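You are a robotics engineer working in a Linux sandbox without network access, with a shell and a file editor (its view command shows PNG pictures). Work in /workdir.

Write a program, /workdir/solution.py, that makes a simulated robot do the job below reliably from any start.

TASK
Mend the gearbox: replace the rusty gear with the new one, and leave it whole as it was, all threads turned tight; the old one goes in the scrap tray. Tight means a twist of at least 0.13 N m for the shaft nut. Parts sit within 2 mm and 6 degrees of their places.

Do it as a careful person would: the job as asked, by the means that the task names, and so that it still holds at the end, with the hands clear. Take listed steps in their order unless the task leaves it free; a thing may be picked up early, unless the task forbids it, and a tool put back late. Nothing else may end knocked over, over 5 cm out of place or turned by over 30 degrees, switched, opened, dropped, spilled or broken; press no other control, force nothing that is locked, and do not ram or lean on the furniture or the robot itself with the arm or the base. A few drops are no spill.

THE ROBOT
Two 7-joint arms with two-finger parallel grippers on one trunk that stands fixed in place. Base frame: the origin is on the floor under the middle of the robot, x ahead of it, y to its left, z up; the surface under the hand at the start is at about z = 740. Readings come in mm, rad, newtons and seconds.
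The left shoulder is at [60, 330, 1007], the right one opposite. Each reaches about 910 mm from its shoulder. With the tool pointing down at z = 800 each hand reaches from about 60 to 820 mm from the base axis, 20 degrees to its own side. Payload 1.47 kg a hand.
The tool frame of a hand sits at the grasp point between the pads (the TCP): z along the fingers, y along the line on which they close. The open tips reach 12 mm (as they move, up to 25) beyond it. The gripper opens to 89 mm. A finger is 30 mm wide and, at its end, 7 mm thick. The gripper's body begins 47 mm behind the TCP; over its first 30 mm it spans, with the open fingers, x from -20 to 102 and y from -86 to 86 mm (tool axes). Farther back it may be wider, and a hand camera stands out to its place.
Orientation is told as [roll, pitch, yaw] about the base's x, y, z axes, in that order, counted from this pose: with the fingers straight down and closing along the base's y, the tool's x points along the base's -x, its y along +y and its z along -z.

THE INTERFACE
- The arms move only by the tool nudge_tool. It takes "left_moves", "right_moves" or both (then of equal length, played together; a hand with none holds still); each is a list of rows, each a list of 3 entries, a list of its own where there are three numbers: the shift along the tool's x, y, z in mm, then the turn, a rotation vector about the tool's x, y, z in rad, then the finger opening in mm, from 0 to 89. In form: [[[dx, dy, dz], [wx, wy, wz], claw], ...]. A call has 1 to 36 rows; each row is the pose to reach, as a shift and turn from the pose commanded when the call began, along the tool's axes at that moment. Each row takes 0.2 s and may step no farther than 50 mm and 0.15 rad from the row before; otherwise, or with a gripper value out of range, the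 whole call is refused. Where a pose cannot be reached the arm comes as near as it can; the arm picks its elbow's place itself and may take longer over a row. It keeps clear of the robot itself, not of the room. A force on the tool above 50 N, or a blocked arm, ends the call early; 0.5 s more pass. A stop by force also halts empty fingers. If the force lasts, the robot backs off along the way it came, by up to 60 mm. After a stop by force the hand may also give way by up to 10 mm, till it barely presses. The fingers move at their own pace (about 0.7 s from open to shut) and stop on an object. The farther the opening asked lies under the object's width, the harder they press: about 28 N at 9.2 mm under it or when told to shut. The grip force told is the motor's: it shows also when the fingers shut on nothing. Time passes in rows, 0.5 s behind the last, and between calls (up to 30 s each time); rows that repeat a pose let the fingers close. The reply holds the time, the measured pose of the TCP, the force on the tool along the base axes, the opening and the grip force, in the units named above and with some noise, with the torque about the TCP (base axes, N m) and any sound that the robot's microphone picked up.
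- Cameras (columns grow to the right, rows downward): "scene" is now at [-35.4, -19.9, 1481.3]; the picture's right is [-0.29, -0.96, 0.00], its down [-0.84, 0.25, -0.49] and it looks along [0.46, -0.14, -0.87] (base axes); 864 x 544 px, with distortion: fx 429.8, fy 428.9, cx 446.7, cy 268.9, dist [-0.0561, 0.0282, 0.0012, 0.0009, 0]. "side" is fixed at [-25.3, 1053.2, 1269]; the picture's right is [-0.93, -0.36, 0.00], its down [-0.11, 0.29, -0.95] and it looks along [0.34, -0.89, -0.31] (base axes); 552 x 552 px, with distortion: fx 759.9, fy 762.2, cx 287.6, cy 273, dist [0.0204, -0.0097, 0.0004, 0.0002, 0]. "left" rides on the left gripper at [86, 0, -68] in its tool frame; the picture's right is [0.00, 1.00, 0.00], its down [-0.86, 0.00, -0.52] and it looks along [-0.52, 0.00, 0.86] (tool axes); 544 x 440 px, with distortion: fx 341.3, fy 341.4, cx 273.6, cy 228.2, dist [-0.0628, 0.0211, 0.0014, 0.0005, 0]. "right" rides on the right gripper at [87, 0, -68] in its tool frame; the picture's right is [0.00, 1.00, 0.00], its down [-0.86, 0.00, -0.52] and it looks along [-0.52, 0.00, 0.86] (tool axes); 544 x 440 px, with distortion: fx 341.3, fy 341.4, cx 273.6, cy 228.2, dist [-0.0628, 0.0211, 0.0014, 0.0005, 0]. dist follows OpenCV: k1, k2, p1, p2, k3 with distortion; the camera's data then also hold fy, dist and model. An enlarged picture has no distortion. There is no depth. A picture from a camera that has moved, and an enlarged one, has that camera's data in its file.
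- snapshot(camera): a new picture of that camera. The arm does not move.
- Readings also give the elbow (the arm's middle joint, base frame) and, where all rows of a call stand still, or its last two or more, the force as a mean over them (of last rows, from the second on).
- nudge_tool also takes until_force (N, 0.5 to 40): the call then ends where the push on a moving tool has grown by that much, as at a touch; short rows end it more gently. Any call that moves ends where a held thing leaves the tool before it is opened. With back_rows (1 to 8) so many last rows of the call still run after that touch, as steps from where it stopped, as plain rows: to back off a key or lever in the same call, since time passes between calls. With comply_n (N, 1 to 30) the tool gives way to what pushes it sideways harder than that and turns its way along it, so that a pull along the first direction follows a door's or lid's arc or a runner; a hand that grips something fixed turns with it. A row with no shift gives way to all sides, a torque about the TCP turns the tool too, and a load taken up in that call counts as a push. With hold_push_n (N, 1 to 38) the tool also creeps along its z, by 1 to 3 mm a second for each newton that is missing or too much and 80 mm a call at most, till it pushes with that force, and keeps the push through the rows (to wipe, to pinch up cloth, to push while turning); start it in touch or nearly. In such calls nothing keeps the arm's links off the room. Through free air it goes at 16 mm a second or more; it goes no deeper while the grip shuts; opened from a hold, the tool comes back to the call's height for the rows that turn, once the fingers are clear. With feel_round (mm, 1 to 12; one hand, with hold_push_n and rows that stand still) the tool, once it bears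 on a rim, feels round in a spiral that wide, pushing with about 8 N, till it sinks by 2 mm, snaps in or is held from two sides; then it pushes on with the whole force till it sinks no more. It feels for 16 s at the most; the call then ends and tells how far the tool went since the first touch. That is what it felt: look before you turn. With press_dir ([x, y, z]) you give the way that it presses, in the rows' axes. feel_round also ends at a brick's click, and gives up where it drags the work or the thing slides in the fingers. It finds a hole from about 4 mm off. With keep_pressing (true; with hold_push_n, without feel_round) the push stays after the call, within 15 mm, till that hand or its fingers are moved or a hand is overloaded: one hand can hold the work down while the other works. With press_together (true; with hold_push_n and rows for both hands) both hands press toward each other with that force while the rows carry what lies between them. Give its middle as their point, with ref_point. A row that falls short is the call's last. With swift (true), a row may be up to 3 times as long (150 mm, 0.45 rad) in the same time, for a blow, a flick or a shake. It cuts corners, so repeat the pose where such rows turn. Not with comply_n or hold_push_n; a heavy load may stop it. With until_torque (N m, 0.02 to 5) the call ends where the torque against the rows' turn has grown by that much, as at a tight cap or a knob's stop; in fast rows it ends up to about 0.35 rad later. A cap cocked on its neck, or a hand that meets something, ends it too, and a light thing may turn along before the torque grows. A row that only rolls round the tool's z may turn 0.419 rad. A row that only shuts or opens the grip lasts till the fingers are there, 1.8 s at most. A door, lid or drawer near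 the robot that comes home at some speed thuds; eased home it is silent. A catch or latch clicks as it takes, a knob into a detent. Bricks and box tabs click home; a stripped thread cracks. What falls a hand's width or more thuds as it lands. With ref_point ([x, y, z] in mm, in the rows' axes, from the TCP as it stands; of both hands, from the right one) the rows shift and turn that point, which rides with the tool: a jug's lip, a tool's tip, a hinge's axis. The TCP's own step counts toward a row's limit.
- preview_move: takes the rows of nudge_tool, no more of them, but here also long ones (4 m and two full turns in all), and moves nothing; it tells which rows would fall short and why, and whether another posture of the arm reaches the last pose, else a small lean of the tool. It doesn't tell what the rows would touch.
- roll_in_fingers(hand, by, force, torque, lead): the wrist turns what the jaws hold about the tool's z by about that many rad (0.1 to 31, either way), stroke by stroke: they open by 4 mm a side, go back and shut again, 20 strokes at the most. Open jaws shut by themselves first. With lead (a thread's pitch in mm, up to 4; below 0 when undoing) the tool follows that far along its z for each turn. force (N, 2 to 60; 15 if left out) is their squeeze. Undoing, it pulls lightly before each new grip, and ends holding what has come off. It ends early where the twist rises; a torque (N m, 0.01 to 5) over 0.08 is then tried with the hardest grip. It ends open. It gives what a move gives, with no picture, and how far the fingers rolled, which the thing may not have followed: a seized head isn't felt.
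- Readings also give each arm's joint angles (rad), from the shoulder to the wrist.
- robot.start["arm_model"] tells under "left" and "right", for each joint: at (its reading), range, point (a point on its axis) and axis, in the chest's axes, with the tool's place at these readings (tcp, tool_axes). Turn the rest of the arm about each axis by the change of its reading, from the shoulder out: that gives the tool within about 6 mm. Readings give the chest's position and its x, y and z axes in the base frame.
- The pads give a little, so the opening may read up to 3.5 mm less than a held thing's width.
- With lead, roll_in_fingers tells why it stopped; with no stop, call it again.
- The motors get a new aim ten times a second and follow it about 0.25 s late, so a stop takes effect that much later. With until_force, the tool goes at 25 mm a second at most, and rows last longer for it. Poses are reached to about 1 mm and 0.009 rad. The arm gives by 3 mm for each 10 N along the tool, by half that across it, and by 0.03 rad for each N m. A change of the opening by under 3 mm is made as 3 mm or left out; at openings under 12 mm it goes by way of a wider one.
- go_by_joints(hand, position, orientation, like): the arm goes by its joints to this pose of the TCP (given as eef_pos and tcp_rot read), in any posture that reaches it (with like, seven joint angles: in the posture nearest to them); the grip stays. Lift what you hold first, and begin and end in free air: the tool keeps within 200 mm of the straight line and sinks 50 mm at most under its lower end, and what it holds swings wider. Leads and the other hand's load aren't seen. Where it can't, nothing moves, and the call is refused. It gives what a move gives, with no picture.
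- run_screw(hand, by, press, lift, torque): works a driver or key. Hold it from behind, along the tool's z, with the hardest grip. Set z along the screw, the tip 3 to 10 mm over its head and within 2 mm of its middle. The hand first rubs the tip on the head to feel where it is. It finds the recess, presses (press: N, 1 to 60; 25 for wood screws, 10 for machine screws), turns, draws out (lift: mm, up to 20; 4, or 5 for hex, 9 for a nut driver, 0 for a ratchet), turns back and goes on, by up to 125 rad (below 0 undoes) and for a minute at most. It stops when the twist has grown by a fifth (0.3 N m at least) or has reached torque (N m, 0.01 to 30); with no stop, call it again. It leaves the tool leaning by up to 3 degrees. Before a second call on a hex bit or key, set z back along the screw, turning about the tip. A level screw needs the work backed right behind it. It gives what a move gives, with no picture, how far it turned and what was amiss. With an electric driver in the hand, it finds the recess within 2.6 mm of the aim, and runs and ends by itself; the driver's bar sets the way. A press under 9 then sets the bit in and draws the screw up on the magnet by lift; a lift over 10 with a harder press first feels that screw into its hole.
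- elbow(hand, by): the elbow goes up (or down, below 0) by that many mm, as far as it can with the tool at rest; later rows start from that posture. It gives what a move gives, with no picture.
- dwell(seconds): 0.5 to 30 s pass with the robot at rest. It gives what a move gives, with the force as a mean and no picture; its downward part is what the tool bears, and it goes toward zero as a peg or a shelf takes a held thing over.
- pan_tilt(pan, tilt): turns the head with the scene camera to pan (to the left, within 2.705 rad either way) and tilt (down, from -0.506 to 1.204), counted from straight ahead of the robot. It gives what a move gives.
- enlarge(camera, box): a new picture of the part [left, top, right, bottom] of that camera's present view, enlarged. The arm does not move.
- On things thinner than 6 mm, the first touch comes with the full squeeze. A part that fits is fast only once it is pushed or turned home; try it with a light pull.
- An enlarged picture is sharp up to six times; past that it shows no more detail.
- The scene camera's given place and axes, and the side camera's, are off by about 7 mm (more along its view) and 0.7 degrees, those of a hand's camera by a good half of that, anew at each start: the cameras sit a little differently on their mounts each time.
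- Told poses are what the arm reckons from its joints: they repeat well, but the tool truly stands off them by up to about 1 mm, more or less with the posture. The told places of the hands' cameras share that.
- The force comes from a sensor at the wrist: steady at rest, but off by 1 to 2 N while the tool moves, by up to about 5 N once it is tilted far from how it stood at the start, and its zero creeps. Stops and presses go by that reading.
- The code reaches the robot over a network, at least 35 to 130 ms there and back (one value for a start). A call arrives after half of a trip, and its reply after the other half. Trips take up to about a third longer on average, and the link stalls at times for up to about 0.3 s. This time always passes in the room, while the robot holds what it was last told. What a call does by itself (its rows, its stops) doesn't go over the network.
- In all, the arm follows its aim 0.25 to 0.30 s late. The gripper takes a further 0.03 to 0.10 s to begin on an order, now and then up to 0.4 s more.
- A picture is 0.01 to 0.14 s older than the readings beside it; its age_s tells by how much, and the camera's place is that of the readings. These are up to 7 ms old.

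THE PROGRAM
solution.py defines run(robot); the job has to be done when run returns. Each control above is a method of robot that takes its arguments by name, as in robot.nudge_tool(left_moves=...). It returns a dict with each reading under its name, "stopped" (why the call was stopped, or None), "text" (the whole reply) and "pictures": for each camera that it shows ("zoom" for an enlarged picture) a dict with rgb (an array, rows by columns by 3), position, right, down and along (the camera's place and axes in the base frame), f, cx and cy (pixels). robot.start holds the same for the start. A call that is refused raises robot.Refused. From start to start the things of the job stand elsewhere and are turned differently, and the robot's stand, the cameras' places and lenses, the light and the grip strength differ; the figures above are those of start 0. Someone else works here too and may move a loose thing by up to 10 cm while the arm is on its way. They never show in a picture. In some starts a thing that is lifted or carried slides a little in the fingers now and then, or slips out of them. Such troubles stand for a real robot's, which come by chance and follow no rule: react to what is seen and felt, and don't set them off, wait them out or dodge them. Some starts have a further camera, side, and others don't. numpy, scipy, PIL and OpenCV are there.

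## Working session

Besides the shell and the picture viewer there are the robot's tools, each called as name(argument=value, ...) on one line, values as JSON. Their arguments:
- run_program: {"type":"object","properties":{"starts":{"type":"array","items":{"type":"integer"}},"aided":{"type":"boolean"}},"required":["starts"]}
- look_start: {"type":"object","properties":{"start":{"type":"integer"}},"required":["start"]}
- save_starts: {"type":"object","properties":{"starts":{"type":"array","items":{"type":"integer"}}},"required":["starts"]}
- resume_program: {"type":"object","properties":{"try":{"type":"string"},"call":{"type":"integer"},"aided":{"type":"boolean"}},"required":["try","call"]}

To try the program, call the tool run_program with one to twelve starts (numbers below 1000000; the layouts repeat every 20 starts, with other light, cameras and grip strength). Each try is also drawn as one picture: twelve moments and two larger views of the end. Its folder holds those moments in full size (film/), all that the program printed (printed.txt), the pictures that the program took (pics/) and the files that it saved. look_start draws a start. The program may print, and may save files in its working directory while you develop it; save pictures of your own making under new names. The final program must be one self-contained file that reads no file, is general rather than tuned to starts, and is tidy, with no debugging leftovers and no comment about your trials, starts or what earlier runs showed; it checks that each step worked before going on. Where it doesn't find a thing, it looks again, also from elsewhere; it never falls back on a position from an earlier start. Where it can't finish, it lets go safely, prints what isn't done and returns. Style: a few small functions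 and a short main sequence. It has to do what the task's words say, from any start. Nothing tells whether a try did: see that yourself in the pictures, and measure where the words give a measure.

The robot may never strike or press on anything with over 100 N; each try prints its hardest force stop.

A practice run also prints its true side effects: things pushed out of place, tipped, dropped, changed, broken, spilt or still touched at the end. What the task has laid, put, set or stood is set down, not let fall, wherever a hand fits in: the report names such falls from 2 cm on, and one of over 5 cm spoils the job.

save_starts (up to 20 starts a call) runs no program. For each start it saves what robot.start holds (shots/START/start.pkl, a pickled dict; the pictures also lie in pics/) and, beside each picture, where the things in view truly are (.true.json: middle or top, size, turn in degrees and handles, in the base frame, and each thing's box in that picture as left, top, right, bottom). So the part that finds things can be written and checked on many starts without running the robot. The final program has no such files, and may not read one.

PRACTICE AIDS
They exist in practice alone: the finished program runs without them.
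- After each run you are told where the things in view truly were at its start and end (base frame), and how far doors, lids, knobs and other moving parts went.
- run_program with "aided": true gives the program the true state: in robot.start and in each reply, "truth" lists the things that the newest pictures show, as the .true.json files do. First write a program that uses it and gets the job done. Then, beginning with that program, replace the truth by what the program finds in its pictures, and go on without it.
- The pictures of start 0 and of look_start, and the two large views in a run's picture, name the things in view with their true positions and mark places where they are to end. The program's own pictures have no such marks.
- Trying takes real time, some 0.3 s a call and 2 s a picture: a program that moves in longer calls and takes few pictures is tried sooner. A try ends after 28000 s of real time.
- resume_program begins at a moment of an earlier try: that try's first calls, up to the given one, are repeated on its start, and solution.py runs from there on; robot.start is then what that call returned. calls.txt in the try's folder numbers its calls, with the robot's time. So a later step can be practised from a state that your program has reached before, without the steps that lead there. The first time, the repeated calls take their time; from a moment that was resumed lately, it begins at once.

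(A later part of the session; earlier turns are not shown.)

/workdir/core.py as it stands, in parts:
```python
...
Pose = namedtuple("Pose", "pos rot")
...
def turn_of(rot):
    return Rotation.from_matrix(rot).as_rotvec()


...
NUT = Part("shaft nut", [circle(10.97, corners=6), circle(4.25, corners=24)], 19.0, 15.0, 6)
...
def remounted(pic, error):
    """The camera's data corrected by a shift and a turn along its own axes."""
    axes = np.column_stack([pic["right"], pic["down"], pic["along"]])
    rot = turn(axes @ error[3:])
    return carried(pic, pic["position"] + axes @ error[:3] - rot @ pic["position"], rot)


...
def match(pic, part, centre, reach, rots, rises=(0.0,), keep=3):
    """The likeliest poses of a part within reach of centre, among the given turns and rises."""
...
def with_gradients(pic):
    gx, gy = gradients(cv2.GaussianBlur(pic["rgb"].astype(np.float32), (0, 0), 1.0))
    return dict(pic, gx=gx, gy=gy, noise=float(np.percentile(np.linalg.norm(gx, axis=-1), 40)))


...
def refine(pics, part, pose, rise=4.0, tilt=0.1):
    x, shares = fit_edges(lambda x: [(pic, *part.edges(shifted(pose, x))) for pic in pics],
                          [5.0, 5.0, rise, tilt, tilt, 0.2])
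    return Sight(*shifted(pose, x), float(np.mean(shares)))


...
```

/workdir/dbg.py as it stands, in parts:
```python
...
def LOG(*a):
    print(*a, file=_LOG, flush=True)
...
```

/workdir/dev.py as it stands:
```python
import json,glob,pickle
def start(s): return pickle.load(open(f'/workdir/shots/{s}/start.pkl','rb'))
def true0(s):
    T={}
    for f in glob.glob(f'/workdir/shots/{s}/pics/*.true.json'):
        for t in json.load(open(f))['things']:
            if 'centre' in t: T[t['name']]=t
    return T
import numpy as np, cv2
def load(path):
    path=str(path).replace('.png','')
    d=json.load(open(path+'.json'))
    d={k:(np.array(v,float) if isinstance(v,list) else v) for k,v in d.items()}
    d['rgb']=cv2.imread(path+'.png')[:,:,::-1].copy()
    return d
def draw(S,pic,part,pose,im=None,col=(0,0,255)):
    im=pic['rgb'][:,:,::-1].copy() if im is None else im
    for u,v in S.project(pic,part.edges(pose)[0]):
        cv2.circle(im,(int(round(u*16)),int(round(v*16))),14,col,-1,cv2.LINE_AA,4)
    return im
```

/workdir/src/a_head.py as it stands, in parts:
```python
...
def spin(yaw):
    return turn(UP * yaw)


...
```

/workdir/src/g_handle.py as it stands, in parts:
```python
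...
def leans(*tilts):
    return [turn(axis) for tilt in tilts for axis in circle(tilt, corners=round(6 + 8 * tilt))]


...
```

View /workdir/runs/011_start4/pics/154_zoom.png

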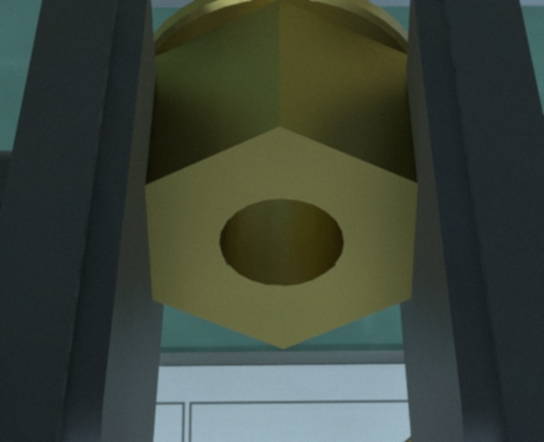

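```bash
cd /workdir && ./lg 011 | cut -c1-170 | sed -n 48,54p; cat core.py; cat > t6.py <<'E'
import dev, numpy as np, cv2, math
from core import *
import core as S
np.set_printoptions(precision=3, suppress=True)
pic=dev.load('runs/011_start4/pics/154_zoom')
pic=with_gradients(remounted(pic,np.array([-0.326, -0.628, 6.291, -0.001, -0.006, 0.004])))
g=np.array([465.5,-81.3,882.2])
for rots in ([spin(0)], [lean @ spin(angle) for lean in [np.eye(3)] + leans(0.15) for angle in np.linspace(-0.12, 0.12, 7)]):
  for gs in match(pic,NUT,g,9,rots,(-6,-3,0)):
    s=refine([pic],NUT,gs,tilt=0.05); print(gs.pos,turn_of(gs.rot),gs.score,'->',s.pos,turn_of(s.rot),s.score)
E
python3 t6.py
```

```text
  #26 nudge r 21  t186.3 p[465.5,-81.3,894.7] r[-0.002,0.0,-0.004] F[0.2,0.9,-0.8] T[-0.14,0.02,0.0] o19.1 j7 -2.545 
      TRUE shaft nut [466.0, -81.0, 874.0] -150.0 0
  #27 enlarge right
hold shaft nut [468.619 -81.878 879.313] [ 3.081 -0.702 -2.846] [ 0.3 -2.2  0.7] 1.0
  #28 nudge r 1  t187.2 p[462.2,-80.5,886.8] r[-0.004,0.002,-0.002] F[0.1,0.3,-0.5] T[-0.04,0.01,-0.01] o19.1 j7 -2.538 
      TRUE shaft nut [462.0, -80.0, 866.0] -150.0 0
  #29 nudge r 4 {'force': 6} t188.5 p[462.9,-80.7,880.9] r[-0.004,0.002,-0.004] F[-0.1,0.7,0.3] T[-0.13,-0.01,0.0] o19.1 j7 -2.534 row 4  force
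"""Mend the gearbox: strip the shaft, swap the rusty gear for the new one, build it up again.

Lengths are in mm, angles in rad, forces in N, all in the base frame unless said otherwise.
"""
import math
from collections import namedtuple

import cv2
import numpy as np
from scipy import fft
from scipy.spatial.transform import Rotation

BENCH = 740.0
UP = np.array([0.0, 0.0, 1.0])
DOWN = np.diag([-1.0, 1.0, -1.0])

Pose = namedtuple("Pose", "pos rot")
Sight = namedtuple("Sight", "pos rot score")


class Stuck(Exception):
    """The job cannot be carried on."""


# ---------------------------------------------------------------- geometry

def turn(vector):
    return Rotation.from_rotvec(vector).as_matrix()


def turn_of(rot):
    return Rotation.from_matrix(rot).as_rotvec()


def yaw_of(rot):
    return math.atan2(rot[1, 0] - rot[0, 1], rot[0, 0] + rot[1, 1])


def tilt_of(rot):
    return math.acos(min(1.0, max(-1.0, rot[2, 2])))


def at_height(point, z):
    return np.array([point[0], point[1], z], float)


def span(a, b):
    return math.hypot(a[0] - b[0], a[1] - b[1])


# ---------------------------------------------------------------- the parts

def polar(radii, angles, x=0.0):
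    return np.column_stack([x + radii * np.cos(angles), radii * np.sin(angles), 0.0 * angles])


def circle(radius, x=0.0, corners=40):
    return polar(radius, np.arange(corners) * math.tau / corners, x)


def rectangle(length, width):
    return np.array([[1, 1, 0], [-1, 1, 0], [-1, -1, 0], [1, -1, 0]]) * [length / 2, width / 2, 0]


class Part:
    """A part, known by the edges of its top face; its frame lies in the middle of that face."""

    def __init__(self, name, loops, width, height, symmetry):
        self.name, self.width, self.height, self.pitch = name, width, height, math.tau / symmetry
        points, tangents = [], []
        for loop in loops:
            for a, b in zip(loop, np.roll(loop, -1, axis=0)):
                length = np.linalg.norm(b - a)
                count = max(1, round(length / 1.3))
                points += [a + (b - a) * (k + 0.5) / count for k in range(count)]
                tangents += [(b - a) / length] * count
        self.points, self.tangents = np.array(points), np.array(tangents)
        self.radius = float(np.linalg.norm(self.points, axis=1).max())

    def edges(self, pose):
        return pose.pos + self.points @ pose.rot.T, self.tangents @ pose.rot.T


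def gear(name, teeth, width, ringed):
    radii = width / 2 + np.array([-2.2, 0.7, 0.7, -2.2])
    angles = np.arange(teeth)[:, None] * math.tau / teeth + np.array([-1.95, -0.95, 0.95, 1.95]) / radii
    face = [polar(np.tile(radii, teeth), angles.ravel())] + ([circle(16.5), circle(13.9)] if ringed else [])
    return Part(name, [loop - 0.5 * UP for loop in face] + ([] if ringed else [circle(9.1)]), width, 13.0, teeth)


NUT = Part("shaft nut", [circle(10.97, corners=6), circle(4.25, corners=24)], 19.0, 15.0, 6)
PLATE = Part("bridge plate", [rectangle(71.4, 25.5), circle(4.8, -21, 24), circle(4.8, 21, 24)], 26.0, 9.0, 2)
RED = gear("red-ringed gear", 31, 58.0, True)
YELLOW = gear("yellow-ringed gear", 28, 53.0, True)
BLUE = gear("blue-ringed gear", 25, 48.0, True)
RUSTY = gear("rusty gear", 22, 43.0, False)
NEW = gear("new gear", 22, 43.0, False)


# ---------------------------------------------------------------- pictures

def project(pic, points):
    rays = np.asarray(points, float) - pic["position"]
    depth = np.maximum(rays @ pic["along"], 1.0)
    x, y = rays @ pic["right"] / depth, rays @ pic["down"] / depth
    k1, k2, p1, p2, k3 = pic.get("dist", np.zeros(5))
    r2 = np.minimum(x * x + y * y, 3.0)
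    gain = 1 + r2 * (k1 + r2 * (k2 + r2 * k3))
    u = x * gain + 2 * p1 * x * y + p2 * (r2 + 2 * x * x)
    v = y * gain + p1 * (r2 + 2 * y * y) + 2 * p2 * x * y
    return np.stack([pic["cx"] + pic["f"] * u, pic["cy"] + pic.get("fy", pic["f"]) * v], -1)


def sample(image, pixels):
    return cv2.remap(image, np.clip(pixels, -9, 9999).astype(np.float32), None, cv2.INTER_LINEAR)


def carried(pic, shift, rot):
    """The camera's data after turning it about the origin and shifting it."""
    axes = {key: rot @ pic[key] for key in ("right", "down", "along")}
    return dict(pic, position=shift + rot @ pic["position"], **axes)


def remounted(pic, error):
    """The camera's data corrected by a shift and a turn along its own axes."""
    axes = np.column_stack([pic["right"], pic["down"], pic["along"]])
    rot = turn(axes @ error[3:])
    return carried(pic, pic["position"] + axes @ error[:3] - rot @ pic["position"], rot)


def along_ray(pic, points, z):
    """Where the camera's rays through these points are at height z."""
    rays = points - pic["position"]
    return pic["position"] + rays * (z - pic["position"][2]) / rays[..., 2:]


def plan_view(pic, centre, half, cell):
    """The picture laid on the level plane through centre: colours, places, and which cells are in view."""
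    steps = np.arange(-round(half / cell), round(half / cell) + 1) * cell
    places = centre + np.stack(np.meshgrid(steps, steps, [0.0], indexing="ij"), -1)[:, :, 0]
    pixels = project(pic, places)
    blur = max(0.3, 0.4 * cell * pic["f"] / np.linalg.norm(centre - pic["position"]))
    image = cv2.GaussianBlur(pic["rgb"].astype(np.float32), (0, 0), blur)
    seen = ((pixels >= 1) & (pixels <= np.array(image.shape[1::-1]) - 2)).all(-1)
    return sample(image, pixels), places, seen


def gradients(image):
    return cv2.Sobel(image, -1, 1, 0, scale=0.125), cv2.Sobel(image, -1, 0, 1, scale=0.125)


def edge_field(colours, seen):
    """Each edge as a complex number of size up to 1 whose phase is twice its direction."""
    gy, gx = gradients(colours)
    field = ((gy - 1j * gx) ** 2).sum(-1)
    power = (gx ** 2 + gy ** 2).sum(-1)
    inner = cv2.erode(seen.astype(np.uint8), np.ones((5, 5), np.uint8)) > 0
    noise = 8 * np.percentile(power[inner], 30) + 4 if inner.any() else 1.0
    return (inner * field / (power + noise)).astype(np.complex64)


def match(pic, part, centre, reach, rots, rises=(0.0,), keep=3):
    """The likeliest poses of a part within reach of centre, among the given turns and rises."""
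    cell = max(0.5, 0.8 * np.linalg.norm(centre - pic["position"]) / pic["f"])
    colours, places, seen = plan_view(pic, centre, reach + 1.2 * part.radius, cell)
    size = fft.next_fast_len(len(colours))
    spectrum = fft.fft2(edge_field(colours, seen), (size, size))
    near = np.abs(places - centre).max(-1) <= reach
    found = []
    for rise in rises:
        middle = along_ray(pic, centre, centre[2] + rise)
        for rot in rots:
            points, tangents = part.edges(Pose(middle, rot))
            flat = along_ray(pic, points, centre[2])
            ways = along_ray(pic, points + 0.1 * tangents, centre[2]) - flat
            cells = np.rint((flat - centre)[:, :2] / cell).astype(int) % size
            stencil = np.zeros((size, size), np.complex64)
            np.add.at(stencil, tuple(cells.T), np.exp(2j * np.arctan2(ways[:, 1], ways[:, 0])) / len(cells))
            scores = fft.ifft2(spectrum * fft.fft2(stencil).conj()).real[:len(near), :len(near)] * near
            best = np.unravel_index(scores.argmax(), scores.shape)
            found.append(Sight(along_ray(pic, places[best], middle[2]), rot, float(scores[best])))
    return sorted(found, key=lambda sight: -sight.score)[:keep]


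def with_gradients(pic):
    gx, gy = gradients(cv2.GaussianBlur(pic["rgb"].astype(np.float32), (0, 0), 1.0))
    return dict(pic, gx=gx, gy=gy, noise=float(np.percentile(np.linalg.norm(gx, axis=-1), 40)))


def nearest_edges(pic, points, tangents, reach):
    """For each model point: the picture's edge near it, its normal, its weight, and pixels per mm."""
    pixels = project(pic, points)
    ways = project(pic, points + 0.1 * tangents) - pixels
    ways /= np.linalg.norm(ways, axis=1, keepdims=True) + 1e-9
    normals = ways[:, ::-1] * [1, -1]
    scale = pic["f"] / np.linalg.norm(points.mean(0) - pic["position"])
    steps = np.linspace(-1, 1, 25)
    stride = max(2.5, reach * scale)
    lines = pixels[:, None] + normals[:, None] * stride * steps[:, None]
    slope = np.stack([sample(pic["gx"], lines), sample(pic["gy"], lines)], -1)
    across, aslant = (np.linalg.norm(np.einsum("nkcd,nd->nkc", slope, axis), axis=-1) for axis in (normals, ways))
    before, here, after = across[:, :-2], across[:, 1:-1], across[:, 2:]
    strength = np.maximum(here - 1.4 * aslant[:, 1:-1], 0) * (here >= before) * (here > after)
    best = np.arange(len(points)), (np.sqrt(strength) * np.exp(-steps[1:-1] ** 2)).argmax(1)
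    fraction = 0.5 * (after[best] - before[best]) / np.maximum(2 * here[best] - before[best] - after[best], 1e-3)
    offset = stride * (steps[1:-1][best[1]] + np.clip(fraction, -0.5, 0.5) * (steps[1] - steps[0]))
    weight = np.clip(strength[best] / (2 * pic["noise"] + 0.3) - 1, 0, 1)
    return pixels + normals * offset[:, None], normals, weight, scale


def fit_edges(scene, spread, reaches=(1.5, 1.0, 0.7, 0.5, 0.5)):
    """Fits the parameters x of scene(x), a list of (picture, points, tangents), to the pictures' edges.

    Each parameter is expected within its spread of 0. Gives x and each picture's share of matched points.
    """
    spread = np.asarray(spread, float)
    x = np.zeros(len(spread))
    for reach in reaches:
        edges = [nearest_edges(*view, reach) for view in scene(x * spread)]

        def misses(trial):
            return [((project(pic, points) - aims) * normals).sum(1) / max(scale, 4.0)
                    for (pic, points, _), (aims, normals, _, scale) in zip(scene(trial * spread), edges)]

        miss = np.concatenate(misses(x))
        slopes = np.column_stack([np.concatenate(misses(x + 1e-3 * axis)) - miss for axis in np.eye(len(x))]) / 1e-3
        step = np.zeros(len(x))
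        for _ in range(4):
            weight = np.concatenate([edge[2] for edge in edges]) / (1 + ((miss + slopes @ step) / (0.25 * reach)) ** 2)
            pull = slopes.T * weight / 0.3 ** 2
            step = -np.linalg.solve(pull @ slopes + np.eye(len(x)), pull @ miss + x)
        x = x + step
    return x * spread, [float(np.mean(edge[2] * (np.abs(miss) < 0.25))) for edge, miss in zip(edges, misses(x))]


def shifted(pose, x):
    return Pose(pose.pos + x[:3], turn(x[3:6]) @ pose.rot)


def refine(pics, part, pose, rise=4.0, tilt=0.1):
    x, shares = fit_edges(lambda x: [(pic, *part.edges(shifted(pose, x))) for pic in pics],
                          [5.0, 5.0, rise, tilt, tilt, 0.2])
    return Sight(*shifted(pose, x), float(np.mean(shares)))


def spins(part):
    count = math.ceil(part.pitch * part.radius / 1.2)
    return [turn(UP * part.pitch * k / count) for k in range(count)]


def find(pic, part, centre, reach, rots=None, rises=(0.0,), **leeway):
    guesses = match(pic, part, centre, reach, rots or spins(part), rises)
    return max((refine([pic], part, guess, **leeway) for guess in guesses), key=lambda sight: sight.score)


# ---------------------------------------------------------------- things known by their colour

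def materials(pic, centre, half, cell):
    """A plan view sorted into mat, yellow paint, wood and red plastic; the mat sets the colour cast."""
    colours, places, seen = plan_view(pic, centre, half, cell)
    red, green, blue = np.log(cv2.GaussianBlur(colours, (0, 0), 0.7) + 6).transpose(2, 0, 1)
    warm, yellow = red - green, green - blue
    greenish = seen & (warm < -0.22)
    if greenish.sum() > 0.05 * seen.sum():
        warm = warm - np.clip(np.median(warm[greenish]) + 0.33, -0.12, 0.12)
        yellow = yellow - np.clip(np.median(yellow[greenish]) - 0.11, -0.15, 0.15)
    masks = {"mat": warm < -0.19, "red": warm > 0.5,
             "paint": (np.abs(warm - 0.14) < 0.2) & (yellow > 0.37),
             "wood": (np.abs(warm - 0.14) < 0.11) & (np.abs(yellow - 0.26) < 0.13)}
    return {name: (mask & seen).astype(np.float32) for name, mask in masks.items()}, places


def box_stencil(length, width, yaw, cell, half):
    steps = np.arange(-round(half / cell), round(half / cell) + 1) * cell
    local = (steps[:, None] + 1j * steps) * np.exp(-1j * yaw)
    return ((np.abs(local.real) <= length / 2) & (np.abs(local.imag) <= width / 2)).astype(np.float32)


def ring_stencil(inner, outer, cell):
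    steps = np.arange(-round(outer / cell), round(outer / cell) + 1) * cell
    radii = np.hypot(steps[:, None], steps)
    return ((radii >= inner) & (radii <= outer)).astype(np.float32)


def cover(mask, stencil):
    """The share of the stencil that the mask covers, for each place of the stencil."""
    return cv2.filter2D(mask, -1, stencil / stencil.sum(), borderType=cv2.BORDER_CONSTANT)


def peak(scores, places, least):
    best = np.unravel_index(scores.argmax(), scores.shape)
    return places[best] if scores[best] >= least else None


def spot_stand(pic):
    """The middle of the gearbox stand: a yellow frame with mat around it."""
    masks, places = materials(pic, np.array([550.0, 0.0, BENCH + 10]), 750, 5.0)
    scores = []
    for yaw in np.arange(0, math.pi, math.pi / 16):
        core, case, stand, near, far = (box_stencil(200 + more, 150 + more, yaw, 5.0, 170)
                                        for more in (-90, -50, -5, 15, 50))
        scores.append(cover(masks["paint"], stand - case) - cover(masks["paint"] + masks["mat"], core)
                      + 0.5 * cover(masks["mat"], far - near))
    return peak(np.max(scores, 0), places, 0.7)


def spot_new_gear(pic):
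    """The new gear: a small steel disc with the wooden board around it."""
    masks, places = materials(pic, np.array([550.0, 0.0, BENCH + PEG_TOP]), 750, 2.5)
    steel = 1 - np.clip(sum(masks.values()), 0, 1)
    scores = np.minimum(cover(steel, ring_stencil(8, 19, 2.5)), 0.6) + 2 * cover(masks["wood"], ring_stencil(30, 44, 2.5))
    return peak(scores, places, 2.1)


def spot_tray(pic, centre=(550.0, 0.0), half=750, cell=4.0):
    """The middle of the tray's opening: the widest red patch."""
    masks, places = materials(pic, at_height(centre, BENCH + TRAY_RIM), half, cell)
    red = masks["red"].astype(np.uint8)
    cv2.drawContours(red, cv2.findContours(red, cv2.RETR_EXTERNAL, cv2.CHAIN_APPROX_SIMPLE)[0], -1, 1, cv2.FILLED)
    room = cv2.distanceTransform(red, cv2.DIST_L2, 5) * cell
    if room.max() < 48:
        return None
    middle = (room > room.max() - 8) & (np.linalg.norm(places - peak(room, places, 0), axis=-1) < 70)
    return places[middle].mean(0)


PEG_TOP=33.; TRAY_RIM=35.Traceback (most recent call last):
  File "/workdir/t6.py", line 8, in <module>
    for rots in ([spin(0)], [lean @ spin(angle) for lean in [np.eye(3)] + leans(0.15) for angle in np.linspace(-0.12, 0.12, 7)]):
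                  ^^^^
NameError: name 'spin' is not defined. Did you mean: 'span'?
```

```bash
cd /workdir && cat > mk <<'E'
#!/bin/bash
cd /workdir
(cat src/*.py; echo 'def LOG(*a): print(*a)') > core.py
cat src/*.py dbg.py $@ > solution.py
E
chmod +x mk; ./mk; cat >> t6.py <<'E'
im=dev.draw(S,pic,NUT,s); im=dev.draw(S,pic,NUT,Pose(g,np.eye(3)),im,(255,255,0)); cv2.imwrite('mine/n1.png',cv2.resize(im,None,fx=1.6,fy=1.6))
print(pic['position'],pic['f'])
E
python3 t6.py
```

```text
[468.842 -81.794 879.2  ] [0. 0. 0.] 0.8978006839752197 -> [468.61  -81.879 879.322] [-0.002 -0.038  0.005] 1.0
[465.5 -81.8 882.2] [0. 0. 0.] 0.895622968673706 -> [468.437 -81.875 879.478] [-0.001 -0.036  0.006] 1.0
[472.184 -81.789 876.2  ] [0. 0. 0.] 0.7623189687728882 -> [468.772 -81.879 879.175] [-0.002 -0.04   0.005] 1.0
[468.842 -81.794 879.2  ] [0.   0.   0.04] 0.8989394903182983 -> [468.605 -81.879 879.326] [-0.002 -0.038  0.006] 1.0
[468.842 -81.794 879.2  ] [0. 0. 0.] 0.8978006839752197 -> [468.61  -81.879 879.322] [-0.002 -0.038  0.005] 1.0
[465.5 -81.8 882.2] [0. 0. 0.] 0.895622968673706 -> [468.437 -81.875 879.478] [-0.001 -0.036  0.006] 1.0
[382.409 -81.941 956.789] 1556.9
```

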